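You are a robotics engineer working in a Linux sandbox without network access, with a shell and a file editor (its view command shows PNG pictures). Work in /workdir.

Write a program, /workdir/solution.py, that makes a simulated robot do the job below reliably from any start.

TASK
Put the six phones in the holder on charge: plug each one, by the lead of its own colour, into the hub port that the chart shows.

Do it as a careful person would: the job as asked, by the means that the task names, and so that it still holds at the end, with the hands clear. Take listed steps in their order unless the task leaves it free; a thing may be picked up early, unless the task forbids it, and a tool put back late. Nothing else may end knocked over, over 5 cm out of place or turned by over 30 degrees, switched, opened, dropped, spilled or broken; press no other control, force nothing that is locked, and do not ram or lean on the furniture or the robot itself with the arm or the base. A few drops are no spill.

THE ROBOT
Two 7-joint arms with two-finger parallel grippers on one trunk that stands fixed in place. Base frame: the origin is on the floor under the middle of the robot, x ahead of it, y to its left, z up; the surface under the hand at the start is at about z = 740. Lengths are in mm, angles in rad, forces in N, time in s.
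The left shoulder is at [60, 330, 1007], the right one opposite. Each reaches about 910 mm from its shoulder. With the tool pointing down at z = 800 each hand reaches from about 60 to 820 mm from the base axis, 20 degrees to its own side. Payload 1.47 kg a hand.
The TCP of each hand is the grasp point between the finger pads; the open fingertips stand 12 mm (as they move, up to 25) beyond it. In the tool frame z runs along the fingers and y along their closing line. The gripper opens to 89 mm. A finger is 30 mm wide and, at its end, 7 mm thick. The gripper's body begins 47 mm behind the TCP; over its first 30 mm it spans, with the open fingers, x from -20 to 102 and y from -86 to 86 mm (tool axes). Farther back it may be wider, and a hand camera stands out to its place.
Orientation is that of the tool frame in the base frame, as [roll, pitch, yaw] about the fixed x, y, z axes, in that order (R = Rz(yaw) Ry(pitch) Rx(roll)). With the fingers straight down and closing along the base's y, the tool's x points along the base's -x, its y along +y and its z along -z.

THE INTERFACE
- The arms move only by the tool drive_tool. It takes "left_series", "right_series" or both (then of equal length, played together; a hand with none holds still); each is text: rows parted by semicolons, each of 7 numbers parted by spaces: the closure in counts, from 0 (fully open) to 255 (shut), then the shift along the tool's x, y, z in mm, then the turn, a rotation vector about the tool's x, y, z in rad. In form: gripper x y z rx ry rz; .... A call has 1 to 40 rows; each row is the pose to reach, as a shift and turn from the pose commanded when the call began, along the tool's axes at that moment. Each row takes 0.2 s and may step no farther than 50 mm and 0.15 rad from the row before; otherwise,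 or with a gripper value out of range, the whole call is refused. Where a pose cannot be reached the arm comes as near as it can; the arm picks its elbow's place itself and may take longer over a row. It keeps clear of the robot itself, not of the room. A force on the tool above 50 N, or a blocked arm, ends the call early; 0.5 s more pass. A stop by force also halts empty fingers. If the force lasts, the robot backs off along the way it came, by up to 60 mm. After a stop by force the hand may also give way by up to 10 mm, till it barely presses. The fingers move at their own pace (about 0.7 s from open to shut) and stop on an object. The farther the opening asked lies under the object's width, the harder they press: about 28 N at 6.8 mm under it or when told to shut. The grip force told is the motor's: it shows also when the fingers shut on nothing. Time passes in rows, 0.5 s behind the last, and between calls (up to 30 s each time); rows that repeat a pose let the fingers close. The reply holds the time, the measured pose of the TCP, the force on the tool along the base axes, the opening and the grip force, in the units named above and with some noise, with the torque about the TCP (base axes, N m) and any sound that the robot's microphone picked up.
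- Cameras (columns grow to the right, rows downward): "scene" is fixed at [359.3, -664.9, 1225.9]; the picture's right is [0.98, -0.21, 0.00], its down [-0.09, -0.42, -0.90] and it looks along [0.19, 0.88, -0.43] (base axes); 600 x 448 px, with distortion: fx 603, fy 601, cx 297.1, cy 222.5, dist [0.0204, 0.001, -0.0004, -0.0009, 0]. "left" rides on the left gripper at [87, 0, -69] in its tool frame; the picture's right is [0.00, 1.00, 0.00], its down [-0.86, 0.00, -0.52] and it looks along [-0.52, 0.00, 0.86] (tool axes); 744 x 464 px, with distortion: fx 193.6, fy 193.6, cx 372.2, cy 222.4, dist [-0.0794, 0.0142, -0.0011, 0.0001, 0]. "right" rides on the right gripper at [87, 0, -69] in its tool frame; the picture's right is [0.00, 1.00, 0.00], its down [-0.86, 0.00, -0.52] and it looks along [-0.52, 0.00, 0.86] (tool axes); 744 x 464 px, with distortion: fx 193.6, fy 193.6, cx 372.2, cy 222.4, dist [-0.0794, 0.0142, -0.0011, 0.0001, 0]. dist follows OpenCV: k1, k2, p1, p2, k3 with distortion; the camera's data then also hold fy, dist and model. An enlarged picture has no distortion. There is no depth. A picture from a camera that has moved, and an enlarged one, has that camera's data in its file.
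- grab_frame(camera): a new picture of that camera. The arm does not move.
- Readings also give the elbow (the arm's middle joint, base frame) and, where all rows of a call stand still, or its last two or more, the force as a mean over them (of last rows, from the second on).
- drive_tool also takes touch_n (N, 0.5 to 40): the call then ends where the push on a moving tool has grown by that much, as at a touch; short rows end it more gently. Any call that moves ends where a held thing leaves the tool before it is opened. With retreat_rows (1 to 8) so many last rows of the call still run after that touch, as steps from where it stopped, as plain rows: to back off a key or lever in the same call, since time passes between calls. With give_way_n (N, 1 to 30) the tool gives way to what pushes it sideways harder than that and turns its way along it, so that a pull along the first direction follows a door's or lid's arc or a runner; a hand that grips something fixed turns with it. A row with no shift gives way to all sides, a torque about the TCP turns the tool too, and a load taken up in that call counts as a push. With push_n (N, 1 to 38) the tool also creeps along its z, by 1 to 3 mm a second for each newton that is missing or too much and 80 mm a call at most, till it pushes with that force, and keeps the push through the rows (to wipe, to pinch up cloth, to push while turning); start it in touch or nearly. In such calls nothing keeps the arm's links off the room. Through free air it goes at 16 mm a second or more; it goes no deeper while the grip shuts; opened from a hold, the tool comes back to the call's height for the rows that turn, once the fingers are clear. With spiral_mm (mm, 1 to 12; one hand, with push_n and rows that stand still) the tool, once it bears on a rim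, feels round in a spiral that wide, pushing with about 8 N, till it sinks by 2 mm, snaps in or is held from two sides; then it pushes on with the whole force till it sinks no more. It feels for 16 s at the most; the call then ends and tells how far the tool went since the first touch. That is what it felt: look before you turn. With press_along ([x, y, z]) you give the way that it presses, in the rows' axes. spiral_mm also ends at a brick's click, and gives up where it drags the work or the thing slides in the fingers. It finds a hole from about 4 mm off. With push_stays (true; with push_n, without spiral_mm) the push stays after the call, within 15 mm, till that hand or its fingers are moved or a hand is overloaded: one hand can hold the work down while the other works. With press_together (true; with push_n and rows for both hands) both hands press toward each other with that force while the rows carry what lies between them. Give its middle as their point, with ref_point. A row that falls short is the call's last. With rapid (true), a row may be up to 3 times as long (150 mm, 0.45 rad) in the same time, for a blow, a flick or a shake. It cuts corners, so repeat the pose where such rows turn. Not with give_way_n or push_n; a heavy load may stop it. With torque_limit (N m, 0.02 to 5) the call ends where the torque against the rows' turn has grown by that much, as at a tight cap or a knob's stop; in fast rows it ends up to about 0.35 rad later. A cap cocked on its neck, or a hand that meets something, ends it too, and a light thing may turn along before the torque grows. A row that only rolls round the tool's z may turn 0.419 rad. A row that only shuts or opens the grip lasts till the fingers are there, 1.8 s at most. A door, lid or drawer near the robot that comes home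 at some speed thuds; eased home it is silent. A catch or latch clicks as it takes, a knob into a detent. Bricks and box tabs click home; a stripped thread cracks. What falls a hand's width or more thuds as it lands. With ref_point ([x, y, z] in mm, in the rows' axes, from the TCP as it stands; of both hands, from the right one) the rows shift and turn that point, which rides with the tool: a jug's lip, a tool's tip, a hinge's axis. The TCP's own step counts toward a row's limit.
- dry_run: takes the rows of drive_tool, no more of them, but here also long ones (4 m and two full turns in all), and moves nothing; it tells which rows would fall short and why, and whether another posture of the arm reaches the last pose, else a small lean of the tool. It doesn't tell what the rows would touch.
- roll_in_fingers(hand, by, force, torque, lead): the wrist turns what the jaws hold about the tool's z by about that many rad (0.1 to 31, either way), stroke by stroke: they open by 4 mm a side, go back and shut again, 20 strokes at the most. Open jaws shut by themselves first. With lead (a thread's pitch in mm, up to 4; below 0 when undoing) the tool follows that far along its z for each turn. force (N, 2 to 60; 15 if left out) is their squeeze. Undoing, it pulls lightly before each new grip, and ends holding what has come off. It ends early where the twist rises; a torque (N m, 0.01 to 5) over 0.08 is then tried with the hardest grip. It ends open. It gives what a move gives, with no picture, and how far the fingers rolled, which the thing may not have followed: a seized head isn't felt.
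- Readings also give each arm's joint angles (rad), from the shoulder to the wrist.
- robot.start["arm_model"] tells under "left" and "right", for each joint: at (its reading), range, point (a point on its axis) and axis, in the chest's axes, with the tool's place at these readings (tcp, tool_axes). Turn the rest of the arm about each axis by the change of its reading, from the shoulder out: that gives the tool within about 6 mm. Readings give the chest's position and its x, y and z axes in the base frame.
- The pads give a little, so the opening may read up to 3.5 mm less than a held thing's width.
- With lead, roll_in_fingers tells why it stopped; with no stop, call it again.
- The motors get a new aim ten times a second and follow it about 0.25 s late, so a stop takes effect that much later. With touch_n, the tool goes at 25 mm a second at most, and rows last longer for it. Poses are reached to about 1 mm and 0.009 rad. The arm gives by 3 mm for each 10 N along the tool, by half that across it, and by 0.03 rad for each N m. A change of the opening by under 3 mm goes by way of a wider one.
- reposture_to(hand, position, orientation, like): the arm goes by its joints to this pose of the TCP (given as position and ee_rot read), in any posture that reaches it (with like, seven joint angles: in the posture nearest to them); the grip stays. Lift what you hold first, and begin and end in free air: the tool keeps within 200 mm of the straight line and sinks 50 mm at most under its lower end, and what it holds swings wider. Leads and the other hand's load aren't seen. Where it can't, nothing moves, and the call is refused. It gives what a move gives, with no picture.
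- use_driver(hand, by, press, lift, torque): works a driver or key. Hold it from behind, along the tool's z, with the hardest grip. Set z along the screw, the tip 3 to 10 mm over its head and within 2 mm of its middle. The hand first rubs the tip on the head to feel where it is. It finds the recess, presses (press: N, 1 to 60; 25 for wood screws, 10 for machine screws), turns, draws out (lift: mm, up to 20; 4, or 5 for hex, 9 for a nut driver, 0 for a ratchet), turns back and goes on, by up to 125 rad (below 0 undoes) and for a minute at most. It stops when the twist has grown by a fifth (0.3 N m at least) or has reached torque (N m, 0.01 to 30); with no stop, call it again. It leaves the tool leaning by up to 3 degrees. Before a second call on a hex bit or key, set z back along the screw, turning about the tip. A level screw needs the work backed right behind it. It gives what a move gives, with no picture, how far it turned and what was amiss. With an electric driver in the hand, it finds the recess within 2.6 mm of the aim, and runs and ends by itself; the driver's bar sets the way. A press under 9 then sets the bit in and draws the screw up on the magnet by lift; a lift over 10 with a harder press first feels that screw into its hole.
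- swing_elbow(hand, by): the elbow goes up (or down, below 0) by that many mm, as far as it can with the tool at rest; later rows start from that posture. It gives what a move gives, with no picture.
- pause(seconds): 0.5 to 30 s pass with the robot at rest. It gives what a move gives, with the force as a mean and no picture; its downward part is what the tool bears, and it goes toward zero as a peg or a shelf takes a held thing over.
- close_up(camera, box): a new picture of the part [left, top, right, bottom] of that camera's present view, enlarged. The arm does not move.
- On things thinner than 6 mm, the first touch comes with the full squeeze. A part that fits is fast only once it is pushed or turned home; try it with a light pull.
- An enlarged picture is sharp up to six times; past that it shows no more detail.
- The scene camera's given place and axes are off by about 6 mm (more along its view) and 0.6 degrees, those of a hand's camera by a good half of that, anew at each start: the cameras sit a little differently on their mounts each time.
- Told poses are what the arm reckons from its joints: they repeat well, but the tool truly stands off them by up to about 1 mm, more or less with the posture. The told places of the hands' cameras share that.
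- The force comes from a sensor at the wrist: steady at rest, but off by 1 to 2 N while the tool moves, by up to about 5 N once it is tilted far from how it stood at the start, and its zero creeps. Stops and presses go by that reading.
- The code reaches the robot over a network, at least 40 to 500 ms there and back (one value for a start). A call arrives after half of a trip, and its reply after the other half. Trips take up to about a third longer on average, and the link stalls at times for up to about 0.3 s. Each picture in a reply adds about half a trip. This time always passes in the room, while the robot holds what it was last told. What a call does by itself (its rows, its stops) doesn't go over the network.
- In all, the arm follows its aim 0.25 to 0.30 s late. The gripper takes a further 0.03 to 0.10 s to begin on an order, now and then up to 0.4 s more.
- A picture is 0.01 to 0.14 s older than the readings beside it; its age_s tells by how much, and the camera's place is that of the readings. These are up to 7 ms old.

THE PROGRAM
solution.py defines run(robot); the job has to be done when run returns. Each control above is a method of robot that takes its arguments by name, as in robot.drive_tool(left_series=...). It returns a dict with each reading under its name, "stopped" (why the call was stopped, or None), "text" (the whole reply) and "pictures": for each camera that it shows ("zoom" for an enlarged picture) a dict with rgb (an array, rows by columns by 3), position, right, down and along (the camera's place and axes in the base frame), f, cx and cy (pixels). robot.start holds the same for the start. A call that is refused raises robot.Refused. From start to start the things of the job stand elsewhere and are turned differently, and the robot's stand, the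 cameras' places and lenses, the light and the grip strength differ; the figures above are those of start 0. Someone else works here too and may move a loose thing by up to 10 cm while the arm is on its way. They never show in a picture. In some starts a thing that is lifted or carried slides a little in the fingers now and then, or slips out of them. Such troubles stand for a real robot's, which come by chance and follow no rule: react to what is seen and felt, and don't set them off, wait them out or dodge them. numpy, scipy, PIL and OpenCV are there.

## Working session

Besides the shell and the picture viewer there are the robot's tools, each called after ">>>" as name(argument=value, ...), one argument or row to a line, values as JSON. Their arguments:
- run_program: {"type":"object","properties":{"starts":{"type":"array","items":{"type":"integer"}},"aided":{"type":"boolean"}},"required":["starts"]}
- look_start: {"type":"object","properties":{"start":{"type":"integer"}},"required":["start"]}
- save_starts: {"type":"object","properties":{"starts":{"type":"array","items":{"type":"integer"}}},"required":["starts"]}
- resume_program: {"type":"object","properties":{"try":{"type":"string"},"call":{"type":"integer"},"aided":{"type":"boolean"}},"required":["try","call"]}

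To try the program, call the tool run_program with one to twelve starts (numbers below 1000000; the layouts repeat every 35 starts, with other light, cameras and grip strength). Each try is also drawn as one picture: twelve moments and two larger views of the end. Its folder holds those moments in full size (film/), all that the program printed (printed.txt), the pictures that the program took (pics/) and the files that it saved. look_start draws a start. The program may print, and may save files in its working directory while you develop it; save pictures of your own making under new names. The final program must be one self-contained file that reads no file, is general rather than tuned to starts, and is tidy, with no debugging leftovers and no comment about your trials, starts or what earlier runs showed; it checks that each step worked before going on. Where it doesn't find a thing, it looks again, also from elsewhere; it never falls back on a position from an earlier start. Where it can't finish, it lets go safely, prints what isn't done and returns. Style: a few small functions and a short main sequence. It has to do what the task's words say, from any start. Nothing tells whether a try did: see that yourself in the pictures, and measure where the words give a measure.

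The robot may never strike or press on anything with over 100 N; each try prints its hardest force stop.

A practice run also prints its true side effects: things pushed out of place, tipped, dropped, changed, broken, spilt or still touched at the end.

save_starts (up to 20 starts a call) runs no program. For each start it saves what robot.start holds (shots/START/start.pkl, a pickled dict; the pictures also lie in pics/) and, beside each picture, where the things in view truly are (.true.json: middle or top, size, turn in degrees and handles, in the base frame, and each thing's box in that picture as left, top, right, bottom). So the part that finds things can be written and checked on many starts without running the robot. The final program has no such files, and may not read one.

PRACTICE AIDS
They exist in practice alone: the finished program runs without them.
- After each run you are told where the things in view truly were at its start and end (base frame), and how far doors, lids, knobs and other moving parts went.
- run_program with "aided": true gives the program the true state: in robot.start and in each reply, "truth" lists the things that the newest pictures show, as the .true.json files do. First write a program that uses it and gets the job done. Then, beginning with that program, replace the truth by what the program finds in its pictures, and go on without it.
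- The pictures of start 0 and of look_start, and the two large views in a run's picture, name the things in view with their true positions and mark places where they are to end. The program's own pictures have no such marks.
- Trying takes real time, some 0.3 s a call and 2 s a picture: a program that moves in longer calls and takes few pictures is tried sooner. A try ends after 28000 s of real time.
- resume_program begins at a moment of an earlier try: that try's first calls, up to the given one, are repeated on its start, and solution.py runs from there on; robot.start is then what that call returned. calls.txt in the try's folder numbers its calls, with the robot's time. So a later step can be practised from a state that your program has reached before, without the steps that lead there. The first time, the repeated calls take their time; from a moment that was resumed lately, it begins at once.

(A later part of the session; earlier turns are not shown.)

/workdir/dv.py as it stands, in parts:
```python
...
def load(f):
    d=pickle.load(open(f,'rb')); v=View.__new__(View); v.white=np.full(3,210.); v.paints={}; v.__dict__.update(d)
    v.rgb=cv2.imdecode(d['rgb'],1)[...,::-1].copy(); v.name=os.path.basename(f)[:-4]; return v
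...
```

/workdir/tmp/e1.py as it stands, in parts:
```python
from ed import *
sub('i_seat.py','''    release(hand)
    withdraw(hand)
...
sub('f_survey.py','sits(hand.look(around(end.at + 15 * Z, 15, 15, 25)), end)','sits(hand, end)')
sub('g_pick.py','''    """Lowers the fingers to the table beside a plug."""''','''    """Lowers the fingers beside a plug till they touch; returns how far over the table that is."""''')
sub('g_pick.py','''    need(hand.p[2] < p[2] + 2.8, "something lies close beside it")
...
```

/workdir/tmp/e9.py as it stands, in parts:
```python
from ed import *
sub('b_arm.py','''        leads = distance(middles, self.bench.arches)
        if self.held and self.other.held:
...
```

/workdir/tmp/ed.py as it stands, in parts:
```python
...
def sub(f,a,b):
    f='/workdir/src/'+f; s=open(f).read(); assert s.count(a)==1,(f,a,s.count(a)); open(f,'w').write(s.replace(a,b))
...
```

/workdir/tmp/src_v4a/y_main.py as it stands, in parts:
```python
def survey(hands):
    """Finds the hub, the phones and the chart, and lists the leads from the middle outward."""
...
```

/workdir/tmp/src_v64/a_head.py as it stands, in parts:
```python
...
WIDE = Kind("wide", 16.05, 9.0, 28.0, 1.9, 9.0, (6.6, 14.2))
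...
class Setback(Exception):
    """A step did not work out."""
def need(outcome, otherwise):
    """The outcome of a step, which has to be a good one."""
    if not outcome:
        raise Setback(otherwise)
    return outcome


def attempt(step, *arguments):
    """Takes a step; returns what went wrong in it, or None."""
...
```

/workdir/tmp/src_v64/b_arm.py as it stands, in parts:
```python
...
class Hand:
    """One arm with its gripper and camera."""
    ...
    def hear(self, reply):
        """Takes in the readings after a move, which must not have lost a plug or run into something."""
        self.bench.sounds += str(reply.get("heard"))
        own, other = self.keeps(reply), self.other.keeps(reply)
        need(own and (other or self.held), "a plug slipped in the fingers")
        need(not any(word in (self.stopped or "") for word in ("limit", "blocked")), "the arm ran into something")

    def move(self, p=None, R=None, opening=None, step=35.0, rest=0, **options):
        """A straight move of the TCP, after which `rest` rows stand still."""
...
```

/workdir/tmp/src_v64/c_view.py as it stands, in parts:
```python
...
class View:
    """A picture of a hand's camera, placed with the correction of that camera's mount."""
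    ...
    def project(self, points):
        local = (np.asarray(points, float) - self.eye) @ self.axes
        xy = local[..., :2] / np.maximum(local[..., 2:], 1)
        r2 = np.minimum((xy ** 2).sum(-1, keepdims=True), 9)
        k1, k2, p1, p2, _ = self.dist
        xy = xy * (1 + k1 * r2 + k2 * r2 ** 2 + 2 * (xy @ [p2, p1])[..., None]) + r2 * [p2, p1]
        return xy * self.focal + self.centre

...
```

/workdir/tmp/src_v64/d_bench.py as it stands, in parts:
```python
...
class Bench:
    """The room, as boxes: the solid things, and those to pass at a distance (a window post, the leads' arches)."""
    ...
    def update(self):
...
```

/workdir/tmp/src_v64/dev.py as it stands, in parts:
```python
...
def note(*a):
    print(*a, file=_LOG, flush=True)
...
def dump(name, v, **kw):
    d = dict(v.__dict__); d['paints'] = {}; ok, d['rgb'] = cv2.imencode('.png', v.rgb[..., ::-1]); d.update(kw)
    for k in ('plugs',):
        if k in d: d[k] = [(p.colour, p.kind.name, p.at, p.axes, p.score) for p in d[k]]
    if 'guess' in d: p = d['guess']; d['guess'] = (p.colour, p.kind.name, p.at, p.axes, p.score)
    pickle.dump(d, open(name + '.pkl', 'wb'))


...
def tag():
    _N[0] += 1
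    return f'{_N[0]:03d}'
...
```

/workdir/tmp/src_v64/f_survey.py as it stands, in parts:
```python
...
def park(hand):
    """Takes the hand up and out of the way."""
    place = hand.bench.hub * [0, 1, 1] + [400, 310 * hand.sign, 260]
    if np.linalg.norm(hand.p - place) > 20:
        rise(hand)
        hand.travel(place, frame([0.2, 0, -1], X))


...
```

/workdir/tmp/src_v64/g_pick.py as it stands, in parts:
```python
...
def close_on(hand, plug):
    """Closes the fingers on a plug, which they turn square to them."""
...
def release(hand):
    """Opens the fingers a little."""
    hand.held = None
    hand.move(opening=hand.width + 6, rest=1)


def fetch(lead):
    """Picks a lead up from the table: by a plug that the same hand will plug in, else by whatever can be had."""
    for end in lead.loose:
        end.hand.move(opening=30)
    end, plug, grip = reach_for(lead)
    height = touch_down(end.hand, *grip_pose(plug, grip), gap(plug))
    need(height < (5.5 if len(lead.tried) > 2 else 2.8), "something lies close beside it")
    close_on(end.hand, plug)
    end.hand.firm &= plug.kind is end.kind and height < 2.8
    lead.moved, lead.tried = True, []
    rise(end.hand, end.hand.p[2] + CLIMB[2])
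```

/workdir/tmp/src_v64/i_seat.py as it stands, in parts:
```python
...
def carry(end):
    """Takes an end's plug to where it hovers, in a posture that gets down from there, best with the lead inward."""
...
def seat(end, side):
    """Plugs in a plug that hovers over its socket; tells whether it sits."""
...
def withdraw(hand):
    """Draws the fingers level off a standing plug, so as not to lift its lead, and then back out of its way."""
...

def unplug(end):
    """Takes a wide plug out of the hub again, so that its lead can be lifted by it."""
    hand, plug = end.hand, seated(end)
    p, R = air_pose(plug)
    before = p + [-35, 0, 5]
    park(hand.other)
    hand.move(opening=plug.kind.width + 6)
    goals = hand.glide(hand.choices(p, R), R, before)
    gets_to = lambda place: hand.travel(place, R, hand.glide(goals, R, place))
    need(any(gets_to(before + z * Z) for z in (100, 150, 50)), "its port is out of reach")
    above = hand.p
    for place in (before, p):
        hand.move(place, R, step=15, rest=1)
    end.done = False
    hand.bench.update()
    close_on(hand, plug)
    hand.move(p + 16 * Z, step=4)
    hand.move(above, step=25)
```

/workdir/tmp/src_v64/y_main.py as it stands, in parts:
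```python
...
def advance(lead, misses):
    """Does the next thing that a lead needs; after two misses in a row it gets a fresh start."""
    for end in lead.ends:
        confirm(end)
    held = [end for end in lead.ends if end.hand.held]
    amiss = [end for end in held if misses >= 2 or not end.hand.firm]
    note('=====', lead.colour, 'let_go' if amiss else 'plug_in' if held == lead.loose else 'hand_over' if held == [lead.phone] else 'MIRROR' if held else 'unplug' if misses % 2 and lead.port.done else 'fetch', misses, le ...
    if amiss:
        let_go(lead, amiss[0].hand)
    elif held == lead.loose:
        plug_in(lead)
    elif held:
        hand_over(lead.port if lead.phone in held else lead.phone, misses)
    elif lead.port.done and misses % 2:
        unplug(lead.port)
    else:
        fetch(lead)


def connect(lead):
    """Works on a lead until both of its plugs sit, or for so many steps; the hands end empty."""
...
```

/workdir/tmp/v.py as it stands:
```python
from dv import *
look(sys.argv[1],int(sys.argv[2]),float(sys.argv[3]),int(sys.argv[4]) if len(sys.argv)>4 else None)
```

>>> run_program(
  starts=[4,6,3,5],
)

```text
start 4: the program ran to its end; ended at 423 s after 295 calls; force stops 0; side effects: none; picture: runs/038_start4/film.png
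truly, at the start (base frame, mm): red charging lead middle [427.0, 329.0, 742.0]; red wide plug middle [547.0, 333.0, 744.0], turned -97.0 degrees; red small plug middle [543.0, 297.0, 744.0], turned -97.0 degrees; blue charging lead middle [511.0, 265.0, 742.0]; blue wide plug middle [631.0, 283.0, 744.0], turned -94.0 degrees; blue small plug middle [632.0, 247.0, 745.0], turned -94.0 degrees; green charging lead middle [512.0, 188.0, 742.0]; green wide plug middle [630.0, 165.0, 744.0], turned -109.0 degrees; green small plug middle [618.0, 131.0, 744.0], turned -109.0 degrees; yellow charging lead middle [533.0, -37.0, 758.0]; yellow wide plug middle [619.0, -49.0, 744.0], turned -83.0 degrees; yellow small plug middle [623.0, -84.0, 744.0], turned -83.0 degrees; white charging lead middle [530.0, -142.0, 742.0]; white wide plug middle [649.0, -123.0, 744.0], turned -89.0 degrees; white small plug middle [652.0, -159.0, 745.0], turned -89.0 degrees; purple charging lead middle [480.0, -279.0, 742.0]
truly, at the end (base frame, mm): red charging lead middle [427.0, 329.0, 742.0]; red wide plug middle [547.0, 333.0, 744.0], turned -97.0 degrees; red small plug middle [543.0, 297.0, 744.0], turned -97.0 degrees; blue charging lead middle [761.0, 228.0, 857.0]; blue wide plug middle [679.0, 278.0, 752.0], turned 160.0 degrees; blue small plug middle [704.0, 141.0, 870.0], turned 92.0 degrees; green charging lead middle [512.0, 188.0, 742.0]; green wide plug middle [630.0, 165.0, 744.0], turned -109.0 degrees; green small plug middle [618.0, 131.0, 744.0], turned -109.0 degrees; yellow charging lead middle [591.0, -8.0, 876.0]; yellow wide plug middle [544.0, 47.0, 788.0], turned 90.0 degrees; yellow small plug middle [705.0, -7.0, 888.0], turned 91.0 degrees; white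 charging lead middle [530.0, -142.0, 742.0]; white wide plug middle [649.0, -123.0, 744.0], turned -89.0 degrees; white small plug middle [652.0, -159.0, 745.0], turned -89.0 degrees; purple charging lead middle [480.0, -279.0, 742.0]

start 6: the program ran to its end; ended at 438 s after 291 calls; force stops 0; side effects: none; picture: runs/038_start6/film.png
truly, at the start (base frame, mm): red charging lead middle [595.0, 380.0, 741.0]; red wide plug middle [709.0, 343.0, 744.0], turned -116.0 degrees; red small plug middle [693.0, 311.0, 744.0], turned -116.0 degrees; blue charging lead middle [419.0, 241.0, 742.0]; blue wide plug middle [535.0, 280.0, 744.0], turned -80.0 degrees; blue small plug middle [540.0, 247.0, 745.0], turned -79.0 degrees; green charging lead middle [451.0, 190.0, 743.0]; green wide plug middle [570.0, 197.0, 744.0], turned -95.0 degrees; green small plug middle [568.0, 168.0, 744.0], turned -98.0 degrees; yellow charging lead middle [481.0, -145.0, 742.0]; yellow wide plug middle [588.0, -96.0, 744.0], turned -69.0 degrees; yellow small plug middle [601.0, -129.0, 744.0], turned -69.0 degrees; white charging lead middle [387.0, -257.0, 740.0]; white wide plug middle [483.0, -185.0, 744.0], turned -62.0 degrees; white small plug middle [503.0, -214.0, 745.0], turned -62.0 degrees; purple charging lead middle [537.0, -293.0, 742.0]
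truly, at the end (base frame, mm): red charging lead middle [595.0, 380.0, 741.0]; red wide plug middle [709.0, 343.0, 744.0], turned -116.0 degrees; red small plug middle [693.0, 311.0, 744.0], turned -116.0 degrees; blue charging lead middle [671.0, 109.0, 828.0]; blue wide plug middle [574.0, 230.0, 751.0], turned 128.0 degrees; blue small plug middle [705.0, 141.0, 873.0], turned 87.0 degrees; green charging lead middle [451.0, 186.0, 742.0]; green wide plug middle [570.0, 197.0, 744.0], turned -95.0 degrees; green small plug middle [568.0, 168.0, 744.0], turned -98.0 degrees; yellow charging lead middle [644.0, -33.0, 850.0]; yellow wide plug middle [544.0, 47.0, 788.0], turned 90.0 degrees; yellow small plug middle [705.0, -7.0, 888.0], turned 90.0 degrees; white charging lead middle [387.0, -257.0, 740.0]; white wide plug middle [483.0, -185.0, 744.0], turned -62.0 degrees; white small plug middle [503.0, -214.0, 745.0], turned -62.0 degrees; purple charging lead middle [537.0, -293.0, 742.0]

start 3: the program ran to its end; ended at 546 s after 333 calls; force stops 0; side effects: none; picture: runs/038_start3/film.png
truly, at the start (base frame, mm): red charging lead middle [395.0, 296.0, 741.0]; red wide plug middle [503.0, 350.0, 744.0], turned -72.0 degrees; red small plug middle [513.0, 315.0, 744.0], turned -72.0 degrees; blue charging lead middle [515.0, 269.0, 742.0]; blue wide plug middle [637.0, 283.0, 744.0], turned -103.0 degrees; blue small plug middle [632.0, 247.0, 745.0], turned -103.0 degrees; green charging lead middle [438.0, 157.0, 742.0]; green wide plug middle [546.0, 210.0, 744.0], turned -73.0 degrees; green small plug middle [557.0, 175.0, 744.0], turned -73.0 degrees; yellow charging lead middle [560.0, -117.0, 742.0]; yellow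 wide plug middle [629.0, -26.0, 744.0], turned -92.0 degrees; yellow small plug middle [628.0, -62.0, 744.0], turned -92.0 degrees; white charging lead middle [481.0, -218.0, 742.0]; white wide plug middle [597.0, -189.0, 744.0], turned -85.0 degrees; white small plug middle [604.0, -225.0, 745.0], turned -85.0 degrees; purple charging lead middle [609.0, -246.0, 742.0]
truly, at the end (base frame, mm): red charging lead middle [395.0, 296.0, 741.0]; red wide plug middle [503.0, 350.0, 744.0], turned -72.0 degrees; red small plug middle [513.0, 315.0, 744.0], turned -72.0 degrees; blue charging lead middle [515.0, 269.0, 742.0]; blue wide plug middle [637.0, 283.0, 744.0], turned -103.0 degrees; blue small plug middle [632.0, 247.0, 745.0], turned -103.0 degrees; green charging lead middle [658.0, 35.0, 885.0]; green wide plug middle [544.0, 13.0, 788.0], turned -91.0 degrees; green small plug middle [705.0, 67.0, 888.0], turned 90.0 degrees; yellow charging lead middle [560.0, -117.0, 742.0]; yellow wide plug middle [629.0, -26.0, 744.0], turned -92.0 degrees; yellow small plug middle [628.0, -62.0, 744.0], turned -92.0 degrees; white charging lead middle [642.0, -78.0, 865.0]; white wide plug middle [544.0, -55.0, 788.0], turned -89.0 degrees; white small plug middle [706.0, -80.0, 869.0], turned -82.0 degrees; purple charging lead middle [609.0, -246.0, 742.0]

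start 5: the program ran to its end; ended at 434 s after 289 calls; force stops 0; side effects: none; picture: runs/038_start5/film.png
truly, at the start (base frame, mm): red charging lead middle [602.0, 336.0, 742.0]; red wide plug middle [722.0, 329.0, 744.0], turned -102.0 degrees; red small plug middle [714.0, 294.0, 744.0], turned -102.0 degrees; blue charging lead middle [513.0, 290.0, 742.0]; blue wide plug middle [633.0, 289.0, 744.0], turned -99.0 degrees; blue small plug middle [631.0, 253.0, 745.0], turned -99.0 degrees; green charging lead middle [444.0, 207.0, 742.0]; green wide plug middle [564.0, 217.0, 744.0], turned -94.0 degrees; green small plug middle [561.0, 181.0, 744.0], turned -94.0 degrees; yellow charging lead middle [517.0, -113.0, 742.0]; yellow wide plug middle [638.0, -108.0, 744.0], turned -102.0 degrees; yellow small plug middle [630.0, -143.0, 744.0], turned -102.0 degrees; white charging lead middle [470.0, -251.0, 742.0]; white wide plug middle [575.0, -193.0, 744.0], turned -70.0 degrees; white small plug middle [591.0, -225.0, 745.0], turned -70.0 degrees; purple charging lead middle [600.0, -211.0, 744.0]
truly, at the end (base frame, mm): red charging lead middle [602.0, 336.0, 742.0]; red wide plug middle [722.0, 329.0, 744.0], turned -102.0 degrees; red small plug middle [714.0, 294.0, 744.0], turned -102.0 degrees; blue charging lead middle [513.0, 290.0, 742.0]; blue wide plug middle [633.0, 289.0, 744.0], turned -99.0 degrees; blue small plug middle [631.0, 253.0, 745.0], turned -99.0 degrees; green charging lead middle [686.0, 175.0, 873.0]; green wide plug middle [609.0, 197.0, 748.0], turned -98.0 degrees; green small plug middle [704.0, 68.0, 892.0], turned 93.0 degrees; yellow charging lead middle [517.0, -113.0, 742.0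]; yellow wide plug middle [638.0, -108.0, 744.0], turned -102.0 degrees; yellow small plug middle [630.0, -143.0, 744.0], turned -102.0 degrees; white charging lead middle [661.0, -68.0, 873.0]; white wide plug middle [544.0, -55.0, 788.0], turned 91.0 degrees; white small plug middle [705.0, -81.0, 869.0], turned 80.0 degrees; purple charging lead middle [546.0, -181.0, 744.0]
```

```bash
cd /workdir && for s in 4 3; do echo == $s; grep "PULL\|SETBACK\|=====" runs/038_start$s/log.txt | cut -c6-150 | awk '{ if ($0 ~ /side/) {last=$0} else { if (last) print last; last=""; print } }' | head -75; done
```

```text
== 4
yellow 1.5 [-0. -1. -0.] side [ 0.  -2.1  0.1] [-0.4  2.  -1.1] [0.08 0.05 0.03] 12.9 NoneNoneNoneNone
yellow 1.5 [-0. -1. -0.] up [ 0.1 -2.2  0.4] [-0.1  0.9 -3.2] [ 0.03  0.1  -0.01] 12.9 NoneNoneNoneNoneNone
yellow 1.5 [-0. -1. -0.] up [ 0.4 -2.1  2.6] [ 0.3  0.7 -2.6] [0.04 0.14 0.01] 12.9 NoneNoneNoneNoneNoneNone
yellow 1.5 [-0. -1. -0.] up [ 0.5 -1.8  5.1] [-0.1  0.9 -2.9] [ 0.03  0.1  -0.02] 12.9 NoneNoneNoneNoneNoneNoneNone
yellow 1.5 [-0. -1. -0.] up [-0.1 -2.6  7.3] [ 0.   0.7 -2.7] [ 0.03  0.16 -0.02] 12.9 NoneNoneNoneNoneNoneNoneNoneNone
yellow 1.5 [-0. -1. -0.] up [ 0.  -2.8  8.9] [ 0.1  1.1 -2.8] [ 0.    0.13 -0.07] 12.9 NoneNoneNoneNoneNoneNoneNoneNoneNone
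yellow 1.5 [-0. -1. -0.] up [ 0.2 -2.5 10.9] [ 0.1  0.6 -3.3] [ 0.02  0.08 -0.01] 12.9 NoneNoneNoneNoneNoneNoneNoneNoneNoneNone
yellow 1.5 [-0. -1. -0.] up [ 0.1 -2.8 12.7] [ 0.2  0.5 -3.1] [0.03 0.11 0.02] 12.9 NoneNoneNoneNoneNoneNoneNoneNoneNoneNoneNone
yellow 1.5 [-0. -1. -0.] centre [ 0.3  0.6 12.5] [-0.1  0.4 -2.8] [0.02 0.11 0.02] 12.9 NoneNoneNoneNoneNoneNoneNoneNoneNoneNoneNoneNone
yellow 1.5 [-0. -1. -0.] down [0.5 0.3 0. ] [ 0.2  0.  -0.7] [0.01 0.14 0.01] 12.9 NoneNoneNoneNoneNoneNoneNoneNoneNoneNoneNoneNoneNone
yellow 3 [-0. -1. -0.] side [-1.2 -3.2  0.5] [0.1 3.4 1.7] [ 0.09  0.1  -0.01] 12.9 NoneNoneNoneNoneNoneNone
yellow 3 [-0. -1. -0.] up [-0.7 -3.6  0.6] [-0.3  3.4 -2.1] [ 0.1   0.09 -0.01] 12.9 NoneNoneNoneNoneNoneNoneNone
yellow 3 [-0. -1. -0.] up [-1.3 -3.7  0.7] [ 0.   4.  -4.5] [ 0.1   0.08 -0.04] 12.9 NoneNoneNoneNoneNoneNoneNoneNone
yellow 3 [-0. -1. -0.] up [-1.4 -3.7  0.8] [ 0.   4.1 -6.4] [ 0.1   0.1  -0.01] 12.9 NoneNoneNoneNoneNoneNoneNoneNoneNone
yellow 3 [-0. -1. -0.] up [-1.7 -3.8  1.1] [-0.1  4.  -7.3] [ 0.09  0.11 -0.01] 12.9 NoneNoneNoneNoneNoneNoneNoneNoneNoneNone
yellow 3 [-0. -1. -0.] up [-2.1 -4.1  2.3] [ 0.   3.7 -8.6] [0.09 0.11 0.  ] 12.9 NoneNoneNoneNoneNoneNoneNoneNoneNoneNoneNone
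yellow 3 [-0. -1. -0.] up [-0.6 -5.3 11.3] [ 0.1  0.8 -1.3] [ 0.01  0.12 -0.02] 12.9 NoneNoneNoneNoneNoneNoneNoneNoneNoneNoneNonepop
yellow 3 [-0. -1. -0.] centre [-0.7  0.3 11.3] [-0.4  0.7 -1.1] [ 0.01  0.12 -0.01] 12.9 NoneNoneNoneNoneNoneNoneNoneNoneNoneNoneNonepopNone
yellow 3 [-0. -1. -0.] clear [-0.8 -0.2 26.6] [-0.3  1.  -1.5] [ 0.    0.08 -0.05] 12.9 NoneNoneNoneNoneNoneNoneNoneNoneNoneNoneNonepopNoneNone
 yellow hand_over 0 169.7 call 118
 yellow plug_in 0 199.6 call 137
 yellow plug_in 0 222.9 call 154
blue 1.5 [0. 1. 0.] side [0.3 1.9 0.1] [-0.3 -1.8 -0.3] [-0.13  0.1  -0.05] 9.5 NoneNoneNone
blue 1.5 [0. 1. 0.] up [0.3 1.8 2. ] [-0.3 -0.6 -1.8] [-0.08  0.09 -0.02] 9.5 NoneNoneNoneNone
blue 1.5 [0. 1. 0.] up [0.4 1.8 3.5] [ 0.  -0.5 -1.7] [-0.07  0.09 -0.05] 9.5 NoneNoneNoneNoneNone
blue 1.5 [0. 1. 0.] up [0.5 1.8 5.3] [ 0.  -0.4 -1.9] [-0.07  0.07 -0.04] 9.5 NoneNoneNoneNoneNoneNone
blue 1.5 [0. 1. 0.] up [0.4 1.6 7.9] [ 0.  -0.4 -1.9] [-0.05  0.07 -0.04] 9.5 NoneNoneNoneNoneNoneNoneNone
blue 1.5 [0. 1. 0.] up [0.3 1.8 9.3] [ 0.  -0.5 -2. ] [-0.05  0.06 -0.02] 9.5 NoneNoneNoneNoneNoneNoneNoneNone
blue 1.5 [0. 1. 0.] up [ 0.4  1.7 11.4] [ 0.2 -0.2 -1.8] [-0.06  0.09 -0.05] 9.5 NoneNoneNoneNoneNoneNoneNoneNoneNone
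blue 1.5 [0. 1. 0.] up [ 0.4  1.8 12.8] [ 0.1 -0.3 -1.7] [-0.06  0.09 -0.04] 9.5 NoneNoneNoneNoneNoneNoneNoneNoneNoneNone
blue 1.5 [0. 1. 0.] centre [ 0.2  0.  13. ] [-0.1 -0.2 -1.7] [-0.05  0.11 -0.05] 9.5 NoneNoneNoneNoneNoneNoneNoneNoneNoneNoneNone
blue 1.5 [0. 1. 0.] down [0.4 0.2 0. ] [-0.3 -0.3 -0.7] [-0.05  0.08 -0.05] 9.5 NoneNoneNoneNoneNoneNoneNoneNoneNoneNoneNoneNone
blue 3 [0. 1. 0.] side [0.  2.7 0.4] [-0.1 -3.3  2. ] [-0.19  0.1  -0.05] 9.5 NoneNoneNoneNoneNoneNone
blue 3 [0. 1. 0.] up [-0.1  2.8  0.4] [ 0.6 -3.7 -0.5] [-0.2   0.07 -0.05] 9.5 NoneNoneNoneNoneNoneNoneNone
blue 3 [0. 1. 0.] up [-0.9  2.7  0.7] [ 1.  -3.8 -2.6] [-0.21  0.06 -0.08] 9.5 NoneNoneNoneNoneNoneNoneNoneNone
blue 3 [0. 1. 0.] up [-1.7  2.9  1. ] [ 1.  -3.8 -4.7] [-0.22  0.06 -0.09] 9.5 NoneNoneNoneNoneNoneNoneNoneNoneNone
blue 3 [0. 1. 0.] up [-2.3  2.9  2.3] [ 1.3 -4.  -6.3] [-0.21  0.08 -0.06] 9.5 NoneNoneNoneNoneNoneNoneNoneNoneNoneNone
blue 3 [0. 1. 0.] up [-2.   3.1  4. ] [ 0.2 -3.7 -6. ] [-0.19  0.09 -0.04] 9.5 NoneNoneNoneNoneNoneNoneNoneNoneNoneNoneNone
blue 3 [0. 1. 0.] up [-1.9  3.3  5.7] [ 0.5 -3.7 -5.8] [-0.19  0.1  -0.04] 9.5 NoneNoneNoneNoneNoneNoneNoneNoneNoneNoneNoneNone
blue 3 [0. 1. 0.] up [-1.8  3.3  7.8] [ 0.4 -3.6 -6. ] [-0.21  0.11 -0.06] 9.5 NoneNoneNoneNoneNoneNoneNoneNoneNoneNoneNoneNoneNone
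blue 3 [0. 1. 0.] centre [ 0.2 -0.1 13.4] [ 0.   0.1 -1.2] [-0.03  0.11 -0.01] 9.5 NoneNoneNoneNoneNoneNoneNoneNoneNoneNoneNoneNoneNoneNone
blue 3 [0. 1. 0.] down [0.3 0.  0.4] [0.  0.6 0.6] [-0.07  0.08 -0.07] 9.5 NoneNoneNoneNoneNoneNoneNoneNoneNoneNoneNoneNoneNoneNoneNone
blue 5 [-0. -1. -0.] side [ 0.4 -2.7  0.4] [-2.   6.1  2.6] [0.18 0.14 0.  ] 9.5 NoneNoneNoneNoneNoneNoneNoneNone
blue 5 [-0. -1. -0.] up [ 0.2 -2.7  0.5] [ 0.4  5.2 -0.3] [0.16 0.07 0.02] 9.5 NoneNoneNoneNoneNoneNoneNoneNoneNone
blue 5 [-0. -1. -0.] up [ 0.2 -2.8  0.5] [ 0.4  5.2 -2.5] [0.15 0.08 0.01] 9.5 NoneNoneNoneNoneNoneNoneNoneNoneNoneNone
blue 5 [-0. -1. -0.] up [-0.3 -2.9  0.6] [ 0.5  4.4 -4.6] [ 0.12  0.1  -0.01] 9.5 NoneNoneNoneNoneNoneNoneNoneNoneNoneNoneNone
blue 5 [-0. -1. -0.] up [-0.8 -2.8  1. ] [ 0.9  4.  -5.6] [0.12 0.08 0.01] 9.5 NoneNoneNoneNoneNoneNoneNoneNoneNoneNoneNoneNone
blue 5 [-0. -1. -0.] up [-1.4 -2.9  1.8] [ 0.9  4.1 -7.5] [0.12 0.11 0.01] 9.5 NoneNoneNoneNoneNoneNoneNoneNoneNoneNoneNoneNoneNone
blue 5 [-0. -1. -0.] up [-1.9 -3.1  3.2] [ 0.8  4.  -7.7] [0.13 0.1  0.02] 9.5 NoneNoneNoneNoneNoneNoneNoneNoneNoneNoneNoneNoneNoneNone
blue 5 [-0. -1. -0.] up [-1.6 -3.1  5.5] [ 0.4  3.9 -7.8] [0.13 0.14 0.03] 9.5 NoneNoneNoneNoneNoneNoneNoneNoneNoneNoneNoneNoneNoneNoneNone
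blue 5 [-0. -1. -0.] centre [-0.4 -0.2 12.4] [ 0.2 -0.6 -2.3] [-0.07  0.1  -0.02] 9.5 NoneNoneNoneNoneNoneNoneNoneNoneNoneNoneNoneNoneNoneNoneNon
blue 5 [-0. -1. -0.] down [-0.2  0.3  0.3] [0.4 0.1 1. ] [-0.04  0.06 -0.03] 9.5 NoneNoneNoneNoneNoneNoneNoneNoneNoneNoneNoneNoneNoneNoneNoneNone
blue 2 [1. 0. 0.] side [ 2.  -0.5  0. ] [-2.9  0.7  1.3] [-0.01  0.17  0.  ] 9.5 NoneNoneNoneNone
blue 2 [1. 0. 0.] up [ 2.  -0.5  0. ] [-1.9  0.3 -4. ] [-0.03  0.15 -0.02] 9.5 NoneNoneNoneNoneNone
blue 2 [1. 0. 0.] up [ 2.1 -1.   2.2] [-2.5 -1.2 -5.8] [-0.06  0.18 -0.03] 9.5 NoneNoneNoneNoneNoneNone
blue 2 [1. 0. 0.] up [ 2.3 -0.6  3.2] [-2.5 -0.7 -6.7] [-0.05  0.22 -0.02] 9.5 NoneNoneNoneNoneNoneNoneNone
blue 2 [1. 0. 0.] up [ 2.3 -0.3  5.7] [-2.4 -0.6 -6.8] [-0.04  0.24 -0.02] 9.5 NoneNoneNoneNoneNoneNoneNoneNone
blue 2 [1. 0. 0.] up [ 2.8 -0.6  8.4] [-2.8 -0.6 -6.2] [-0.04  0.21 -0.02] 9.5 NoneNoneNoneNoneNoneNoneNoneNoneNone
blue 2 [1. 0. 0.] up [ 2.8 -0.6 11.5] [-0.9 -0.4 -1.7] [-0.05  0.17 -0.06] 9.5 NoneNoneNoneNoneNoneNoneNoneNoneNoneNone
blue 2 [1. 0. 0.] up [ 3.1 -0.4 12.4] [-0.4 -0.3 -3.6] [-0.06  0.15 -0.07] 9.5 NoneNoneNoneNoneNoneNoneNoneNoneNoneNoneNone
blue 2 [1. 0. 0.] centre [ 0.4 -0.7 12.5] [ 0.2 -0.3 -3.7] [-0.04  0.1  -0.06] 9.5 NoneNoneNoneNoneNoneNoneNoneNoneNoneNoneNoneNone
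blue 2 [1. 0. 0.] down [ 1.  -0.6  0.3] [-0.1  0.1  0. ] [-0.05  0.05 -0.06] 9.5 NoneNoneNoneNoneNoneNoneNoneNoneNoneNoneNoneNoneNone
blue 4 [1. 0. 0.] side [ 1.4 -0.3  0. ] [-5.2  0.6  1.8] [-0.01  0.22 -0.04] 9.5 NoneNoneNoneNoneNone
blue 4 [1. 0. 0.] up [ 1.5 -0.3  0.1] [-4.1  0.2 -0.6] [-0.02  0.22 -0.03] 9.5 NoneNoneNoneNoneNoneNone
blue 4 [1. 0. 0.] up [ 1.5 -0.2  0.1] [-2.7 -0.2 -3. ] [-0.03  0.21 -0.03] 9.5 NoneNoneNoneNoneNoneNoneNone
blue 4 [1. 0. 0.] up [ 1.5 -0.2  0.4] [-2.3 -0.9 -6.7] [-0.05  0.23 -0.03] 9.5 NoneNoneNoneNoneNoneNoneNoneNone
blue 4 [1. 0. 0.] up [ 1.5 -0.3  2.4] [-2.5 -0.9 -7.3] [-0.05  0.21 -0.03] 9.5 NoneNoneNoneNoneNoneNoneNoneNoneNone
blue 4 [1. 0. 0.] up [1.9 0.3 7.4] [-2.3 -1.1 -4.7] [-0.06  0.2  -0.03] 9.5 NoneNoneNoneNoneNoneNoneNoneNoneNoneNone
blue 4 [1. 0. 0.] up [ 2.1 -0.2  8.3] [-2.3 -0.5 -7.4] [-0.03  0.24 -0.04] 9.5 NoneNoneNoneNoneNoneNoneNoneNoneNoneNoneNone
blue 4 [1. 0. 0.] up [ 2.2 -0.2 11. ] [-2.3 -1.3 -6.9] [-0.07  0.24 -0.05] 9.5 NoneNoneNoneNoneNoneNoneNoneNoneNoneNoneNoneNone
blue 4 [1. 0. 0.] centre [-1.  -0.3 12.2] [ 0.3 -0.7 -3.7] [-0.06  0.06 -0.03] 9.5 NoneNoneNoneNoneNoneNoneNoneNoneNoneNoneNoneNoneNone
blue 4 [1. 0. 0.] down [ 0.   0.2 -0.1] [0.  0.1 0.2] [-0.03  0.07 -0.03] 9.5 NoneNoneNoneNoneNoneNoneNoneNoneNoneNoneNoneNoneNoneNone
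== 3
CK something lies close beside it
skip white
 white fetch 0 100.9 call 61
 white let_go 0 127.5 call 77
 white fetch 0 174.9 call 98
 white hand_over 0 196.8 call 112
 white plug_in 0 248.9 call 145
 white plug_in 0 272.9 call 161
green 1.5 [0. 1. 0.] side [-0.2  1.4  0.4] [-0.4 -1.9  2.5] [-0.05 -0.05  0.17] 12.7 NoneNoneNoneNone
green 1.5 [0. 1. 0.] up [-0.5  2.1  0.8] [ 0.2 -2.  -1.4] [-0.03 -0.07  0.2 ] 12.7 NoneNoneNoneNoneNone
green 1.5 [0. 1. 0.] up [-0.6  2.2  1. ] [ 0.6 -2.4 -4.7] [-0.03 -0.03  0.18] 12.7 NoneNoneNoneNoneNoneNone
green 1.5 [0. 1. 0.] up [0.  2.7 5.2] [ 0.  -0.1 -3.1] [ 0.04 -0.02  0.19] 12.7 NoneNoneNoneNoneNoneNoneNone
green 1.5 [0. 1. 0.] up [0.  2.8 6.9] [ 0.   0.6 -1.5] [ 0.06 -0.03  0.2 ] 12.7 NoneNoneNoneNoneNoneNoneNoneNone
green 1.5 [0. 1. 0.] up [0.4 2.3 9.1] [ 0.2  0.3 -1.4] [0.07 0.   0.23] 12.7 NoneNoneNoneNoneNoneNoneNoneNoneNone
green 1.5 [0. 1. 0.] up [-0.4  2.9 10.6] [-0.1  0.2 -1.7] [ 0.07 -0.05  0.25] 12.7 NoneNoneNoneNoneNoneNoneNoneNoneNoneNone
green 1.5 [0. 1. 0.] up [-0.4  2.8 13.2] [-0.3  0.4 -1.6] [ 0.07 -0.05  0.22] 12.7 NoneNoneNoneNoneNoneNoneNoneNoneNoneNoneNone
green 1.5 [0. 1. 0.] centre [-0.6 -0.6 13.3] [ 0.1  0.4 -1.7] [ 0.06 -0.04  0.22] 12.7 NoneNoneNoneNoneNoneNoneNoneNoneNoneNoneNoneNone
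green 1.5 [0. 1. 0.] down [-0.4 -0.6  1.2] [ 0.1 -0.1  2.8] [ 0.05 -0.08  0.23] 12.7 NoneNoneNoneNoneNoneNoneNoneNoneNoneNoneNoneNoneNone
green 3 [0. 1. 0.] side [-0.5  3.2  0.8] [ 0.5 -4.2 -0.4] [-0.06 -0.12  0.22] 12.7 NoneNoneNoneNoneNoneNoneNoneNone
green 3 [0. 1. 0.] up [-0.6  3.2  0.9] [ 0.1 -4.2 -2.4] [-0.05 -0.07  0.24] 12.7 NoneNoneNoneNoneNoneNoneNoneNoneNone
green 3 [0. 1. 0.] up [-1.   3.2  0.9] [ 0.4 -4.  -4.4] [-0.06 -0.05  0.2 ] 12.7 NoneNoneNoneNoneNoneNoneNoneNoneNoneNone
green 3 [0. 1. 0.] up [-1.5  3.2  0.9] [ 0.8 -4.3 -5.7] [-0.06 -0.07  0.21] 12.7 NoneNoneNoneNoneNoneNoneNoneNoneNoneNoneNone
green 3 [0. 1. 0.] up [-1.5  3.1  1. ] [ 0.3 -3.5 -7.5] [-0.06 -0.01  0.18] 12.7 NoneNoneNoneNoneNoneNoneNoneNoneNoneNoneNoneNone
green 3 [0. 1. 0.] up [-1.7  3.2  1.3] [ 0.6 -3.7 -9.5] [-0.06 -0.01  0.19] 12.7 NoneNoneNoneNoneNoneNoneNoneNoneNoneNoneNoneNoneNone
green 3 [0. 1. 0.] up [-1.9  3.3  2.6] [  1.2  -3.7 -10.6] [-0.06  0.    0.19] 12.7 NoneNoneNoneNoneNoneNoneNoneNoneNoneNoneNoneNoneNoneNone
green 3 [0. 1. 0.] up [-0.2  7.1 11.9] [-0.3  0.5 -2.7] [ 0.06 -0.02  0.21] 12.7 NoneNoneNoneNoneNoneNoneNoneNoneNoneNoneNoneNoneNoneNonepop
green 3 [0. 1. 0.] centre [-0.1 -0.1 12.4] [-0.1  0.8 -3. ] [ 0.04 -0.06  0.17] 12.7 NoneNoneNoneNoneNoneNoneNoneNoneNoneNoneNoneNoneNoneNonepopN
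green 3 [0. 1. 0.] clear [-0.2  0.8 27.6] [-0.3  0.6 -3.4] [ 0.05 -0.12  0.2 ] 12.7 NoneNoneNoneNoneNoneNoneNoneNoneNoneNoneNoneNoneNoneNonepopNo
 green hand_over 0 431.8 call 260
 green plug_in 0 483.3 call 292
 green plug_in 0 508.7 call 308
```

```bash
cd /workdir && for s in 6 5; do echo == $s; grep "PULL\|SETBACK\|=====" runs/038_start$s/log.txt | sed 's/None//g' | cut -c1-120 | awk '{k=$2" "$3" "$4$5$6; if ($0 ~ / side /) {side=$0; n=0} else if ($0 ~ / up /) { if (side) print side; side=""; prev=cur; cur=$0; n++ } else { if (n) {print prev; print cur}; n=0; if ($0 !~ /centre|down/) print } }'; done; export PYTHONPATH=$PYTHONPATH:/workdir:/workdir/tmp; python3 tmp/v.py "038_start4/*shot* 038_start3/*shot*" 5 0.55
```

```text
== 6
PULL yellow 1.5 [-0. -1. -0.] side [ 0.  -1.9  0.8] [-0.1  2.   2. ] [ 0.32 -0.02  0.84] 13.0 
PULL yellow 1.5 [-0. -1. -0.] up [-2.2 -2.5  3.6] [ 1.9  3.1 -8. ] [0.35 0.   0.85] 13.0 
PULL yellow 1.5 [-0. -1. -0.] up [ 0.2 -3.  13.7] [ 0.2 -0.3  0. ] [0.21 0.05 0.77] 13.0 pop
PULL yellow 1.5 [-0. -1. -0.] clear [-0.3 -0.1 29.9] [ 0.1 -0.4 -0.5] [ 0.22 -0.02  0.77] 13.0 pop
===== yellow hand_over 0 152.8 call 102
===== yellow plug_in 0 203.9 call 134
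===== yellow plug_in 0 226.3 call 150
PULL blue 1.5 [0. 1. 0.] side [-0.1  2.6  0.3] [ 0.2 -2.3  0.6] [-0.14 -0.2  -0.01] 9.7 
PULL blue 1.5 [0. 1. 0.] up [ 0.1  3.1 11.3] [-0.2 -0.5 -0.9] [-0.06 -0.16 -0.04] 9.7 
PULL blue 1.5 [0. 1. 0.] up [ 0.2  3.3 13. ] [ 0.2 -0.4 -1. ] [-0.04 -0.16 -0.03] 9.7 
PULL blue 3 [0. 1. 0.] side [-0.1  3.1  0.4] [-0.5 -4.   1.3] [-0.14 -0.18 -0.01] 9.7 
PULL blue 3 [0. 1. 0.] up [-1.5  3.2  4.1] [ 1.  -4.4 -8.9] [-0.17 -0.18 -0.03] 9.7 
PULL blue 3 [0. 1. 0.] up [-1.3  3.3 10. ] [-0.6 -4.  -3.9] [-0.14 -0.2  -0.01] 9.7 
PULL blue 5 [-0. -1. -0.] side [ 0.8 -2.6  0.2] [0.2 5.8 0.3] [ 0.25 -0.17  0.07] 9.7 
PULL blue 5 [-0. -1. -0.] up [ 0.2 -3.   3.8] [ 0.8  5.4 -9.4] [ 0.22 -0.17  0.02] 9.7 
PULL blue 5 [-0. -1. -0.] up [ 0.3 -3.3  7.5] [ 0.8  5.5 -7. ] [ 0.24 -0.12  0.04] 9.7 
PULL blue 2 [1. 0. 0.] side [ 0.5 -0.1 -0.4] [-2.1  0.7  0.6] [ 0.04 -0.1   0.01] 9.7 
PULL blue 2 [1. 0. 0.] up [-0.5 -1.1  6.1] [ 0.3 -1.  -8. ] [-0.03 -0.14 -0.04] 9.7 
PULL blue 2 [1. 0. 0.] up [-0.4 -1.1  7.6] [ 0.9 -1.1 -8.3] [-0.03 -0.16 -0.03] 9.7 
PULL blue 4 [1. 0. 0.] side [ 1.5 -0.1 -0.3] [-5.1  0.9  2.5] [ 0.02 -0.06 -0.03] 9.7 
PULL blue 4 [1. 0. 0.] up [ 1.8 -0.7  5.6] [ 0.4 -0.9 -6.1] [-0.03 -0.14 -0.03] 9.7 
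PULL blue 4 [1. 0. 0.] up [ 1.9 -0.6  8.1] [ 0.5 -0.9 -6.2] [-0.02 -0.16 -0.02] 9.7 
== 5
SETBACK the fingers missed it
PULL skip white
===== white fetch 0 94.3 call 63
===== white let_go 0 115.2 call 77
===== white fetch 0 155.5 call 95
===== white hand_over 0 176.4 call 109
===== white plug_in 0 203.2 call 128
===== white plug_in 0 225.2 call 144
PULL green 1.5 [0. 1. 0.] side [0.6 2.2 0.3] [-0.5 -1.8  0.2] [-0.07 -0.15 -0.03] 12.8 
PULL green 1.5 [0. 1. 0.] up [ 0.3  2.6 11. ] [-0.5 -0.4 -2.1] [-0.01 -0.17 -0.02] 12.8 
PULL green 1.5 [0. 1. 0.] up [ 0.2  3.1 13.4] [-0.5 -0.6 -1.8] [-0.01 -0.11  0.  ] 12.8 
PULL green 3 [0. 1. 0.] side [-0.3  2.8  0.4] [-0.1 -3.5  0.6] [-0.05 -0.24  0.06] 12.8 
PULL green 3 [0. 1. 0.] up [ 0.2  3.7 11.2] [ 0.1 -1.  -3.2] [ 0.   -0.11 -0.01] 12.8 
PULL green 3 [0. 1. 0.] up [ 0.3  3.8 12.7] [ 0.2 -0.8 -3.9] [-0.01 -0.19 -0.03] 12.8 
PULL green 5 [-0. -1. -0.] side [ 0.3 -3.1  1. ] [-0.1  5.3  0.6] [ 0.18 -0.16  0.04] 12.8 
PULL green 5 [-0. -1. -0.] up [-1.1 -3.6  2.4] [  1.    3.7 -10. ] [ 0.16 -0.09  0.07] 12.8 
PULL green 5 [-0. -1. -0.] up [-0.8 -3.5  3.6] [ -0.2   4.1 -10.6] [ 0.17 -0.05  0.06] 12.8 
PULL green 2 [1. 0. 0.] side [ 2.1 -0.2  0. ] [-2.2  0.2  0.1] [ 0.02 -0.16  0.01] 12.8 
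PULL green 2 [1. 0. 0.] up [ 2.3 -0.2  6. ] [ 0.9 -0.8 -8.2] [-0.02 -0.14 -0.04] 12.8 
PULL green 2 [1. 0. 0.] up [ 2.4 -0.3  7.9] [ 0.9 -1.2 -8.2] [-0.01 -0.15  0.02] 12.8 
PULL green 4 [1. 0. 0.] side [ 2.5 -0.1  0.3] [-4.7  0.7  2. ] [ 0.05 -0.09 -0.01] 12.8 
PULL green 4 [1. 0. 0.] up [ 3.4 -0.6  6.3] [ 0.4 -1.  -5.1] [ 0.   -0.15 -0.03] 12.8 
PULL green 4 [1. 0. 0.] up [ 3.3 -0.5  8.3] [-0.3 -1.3 -5. ] [ 0.   -0.15  0.02] 12.8 
```

View /workdir/tmp/a.png

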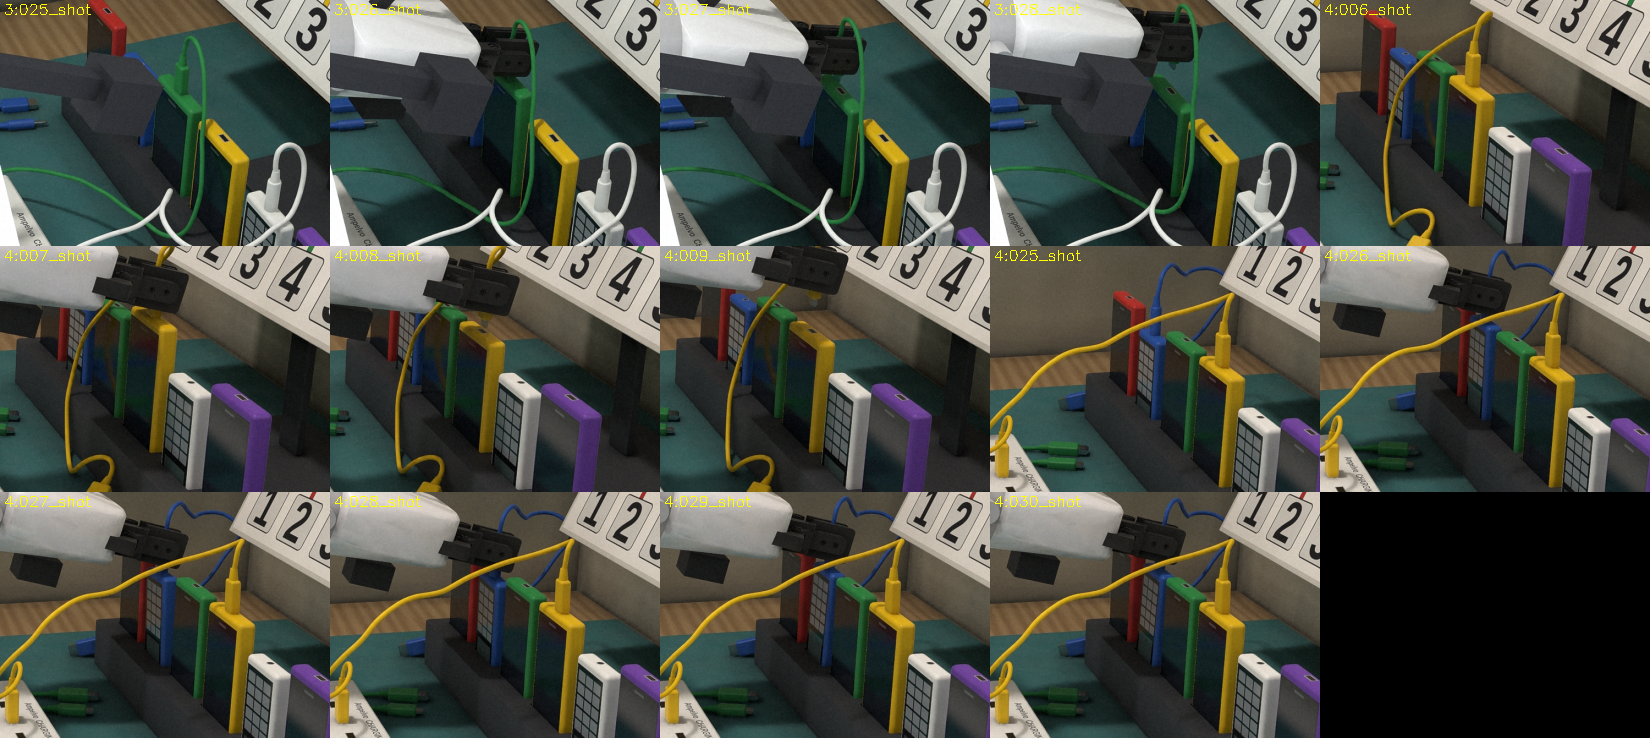

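```bash
cd /workdir && export PYTHONPATH=$PYTHONPATH:/workdir:/workdir/tmp && grep -h -o "heard: [^:]*" runs/036_start116/log.txt | sort | uniq -c | sort -rn | head -5; cat > tmp/e65.py <<'E'
from ed import *
sub('i_seat.py','''def unplug(end):
    """Takes a wide plug out of the hub again, so that its lead can be lifted by it."""''','''def wedge_out(end):
    """Pulls a gripped plug out of its phone, which is pressed sideways in its slot so that it does not come along."""
    hand, pops = end.hand, lambda: end.hand.bench.sounds.count("pop")
    end.done, end.pops = True, pops()
    for aside in (11 * Y, -14 * Y):
        for shift in (aside, 18 * Z, -aside):
            hand.move(hand.p + shift, step=2, rest=1)
            note('WEDGE', end.colour, shift, np.round(hand.p - end.at, 1), hand.force, hand.width, pops() - end.pops) #DEV
        end.done = pops() == end.pops
        if not end.done:
            return
        hand.move(hand.p - 20 * Z, step=2, rest=1)
    release(hand)
    withdraw(hand)
    raise Setback("its plug sticks in the phone")


def unplug(end):
    """Takes a plug out of its socket again, so that its lead can be lifted by it."""''')
sub('i_seat.py','''    end.done = False
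    hand.bench.update()
    close_on(hand, plug)
    hand.move(p + 16 * Z, step=4)
    hand.move(above, step=25)
''','''    end.done = False
    close_on(hand, plug)
    if end.kind is not WIDE:
        wedge_out(end)
    hand.bench.update()
    hand.move(hand.p + 16 * Z, step=4)
    hand.move(above, step=25)
''')
sub('y_main.py','if misses >= 2 or not end.hand.firm]','if misses >= 2 or end.done or not end.hand.firm]')
sub('y_main.py',"'unplug' if misses % 2 and lead.port.done else","'unplug' if lead.ends[1 - misses % 2].done else")
sub('y_main.py','''    elif lead.port.done and misses % 2:
        unplug(lead.port)
''','''    elif lead.port.done and misses % 2:
        unplug(lead.port)
    elif lead.phone.done and not misses % 2:
        unplug(lead.phone)
''')
sub('g_pick.py','''    lead.moved, lead.tried = True, []
''','''    lead.moved, lead.tried = True, []
    need(end.hand.firm or not lead.phone.done, "its plug lies askew")
''')
sub('b_arm.py','self.bench.sounds += str(reply.get("heard"))','self.bench.sounds += str(reply.get("heard") or "")')
E
python3 tmp/e65.py; cat > tmp/probe5.py <<'E'
def shot(hand, end):
    sc = View(hand.robot.start['pictures']['scene'], hand); c = sc.project(np.array([end.at - 35 * Z - 60 * X]))[0]
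    box = [int(c[0] - 130), int(c[1] - 100), int(c[0] + 130), int(c[1] + 100)]
    dump(f'{tag()}_shot', View(hand.robot.close_up(camera='scene', box=box)['pictures']['zoom'], hand))
_wedge = wedge_out
def wedge_out(end):
    try: _wedge(end)
    finally: shot(end.hand, end)
def run(robot):
    bench = Bench()
    left, right = hands = [Hand(robot, side, bench) for side in ("left", "right")]
    left.other, right.other = right, left
    survey(hands)
    k = int(abs(robot.start['right_position'][0]) * 10) % 4
    for colour in (('green', 'blue', 'red'), ('yellow', 'white', 'purple'), ('yellow', 'blue', 'white'), ('green', 'white', 'blue'))[k]:
        lead = next(l for l in bench.leads if l.colour == colour); end = lead.phone; hand = end.hand
        if attempt(fetch, lead) or not (hand.held and hand.firm):
            note('WEDGE skip', colour)
            if hand.held or hand.other.held: attempt(let_go, lead, hand if hand.held else hand.other)
            for h in hands: attempt(rise, h)
            continue
        park(hand.other)
        if not (carry(end) and (seat(end, 1) or seat(end, -1))): note('WEDGE noseat'); connect(lead); continue
        end.done = True; end.pops = bench.sounds.count('pop'); release(hand); withdraw(hand); bench.update(); park(hand); shot(hand, end)
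        connect(lead); shot(hand, end)
    for h in hands: attempt(park, h)
E
./mk.sh tmp/probe5.py; python3 - <<'E'
import pickle
for s in range(35):
    st=pickle.load(open(f'/workdir/shots/{s}/start.pkl','rb')); print(s,int(abs(st['right_position'][0])*10)%4,end='; ')
E
```

```text
     12 heard: snap
      1 heard: thud
      1 heard: pop
0 0; 1 3; 2 1; 3 1; 4 0; 5 3; 6 0; 7 3; 8 3; 9 3; 10 2; 11 1; 12 0; 13 2; 14 2; 15 2; 16 0; 17 1; 18 0; 19 2; 20 3; 21 2; 22 3; 23 3; 24 0; 25 2; 26 3; 27 3; 28 2; 29 3; 30 1; 31 2; 32 3; 33 0; 34 2; 
```

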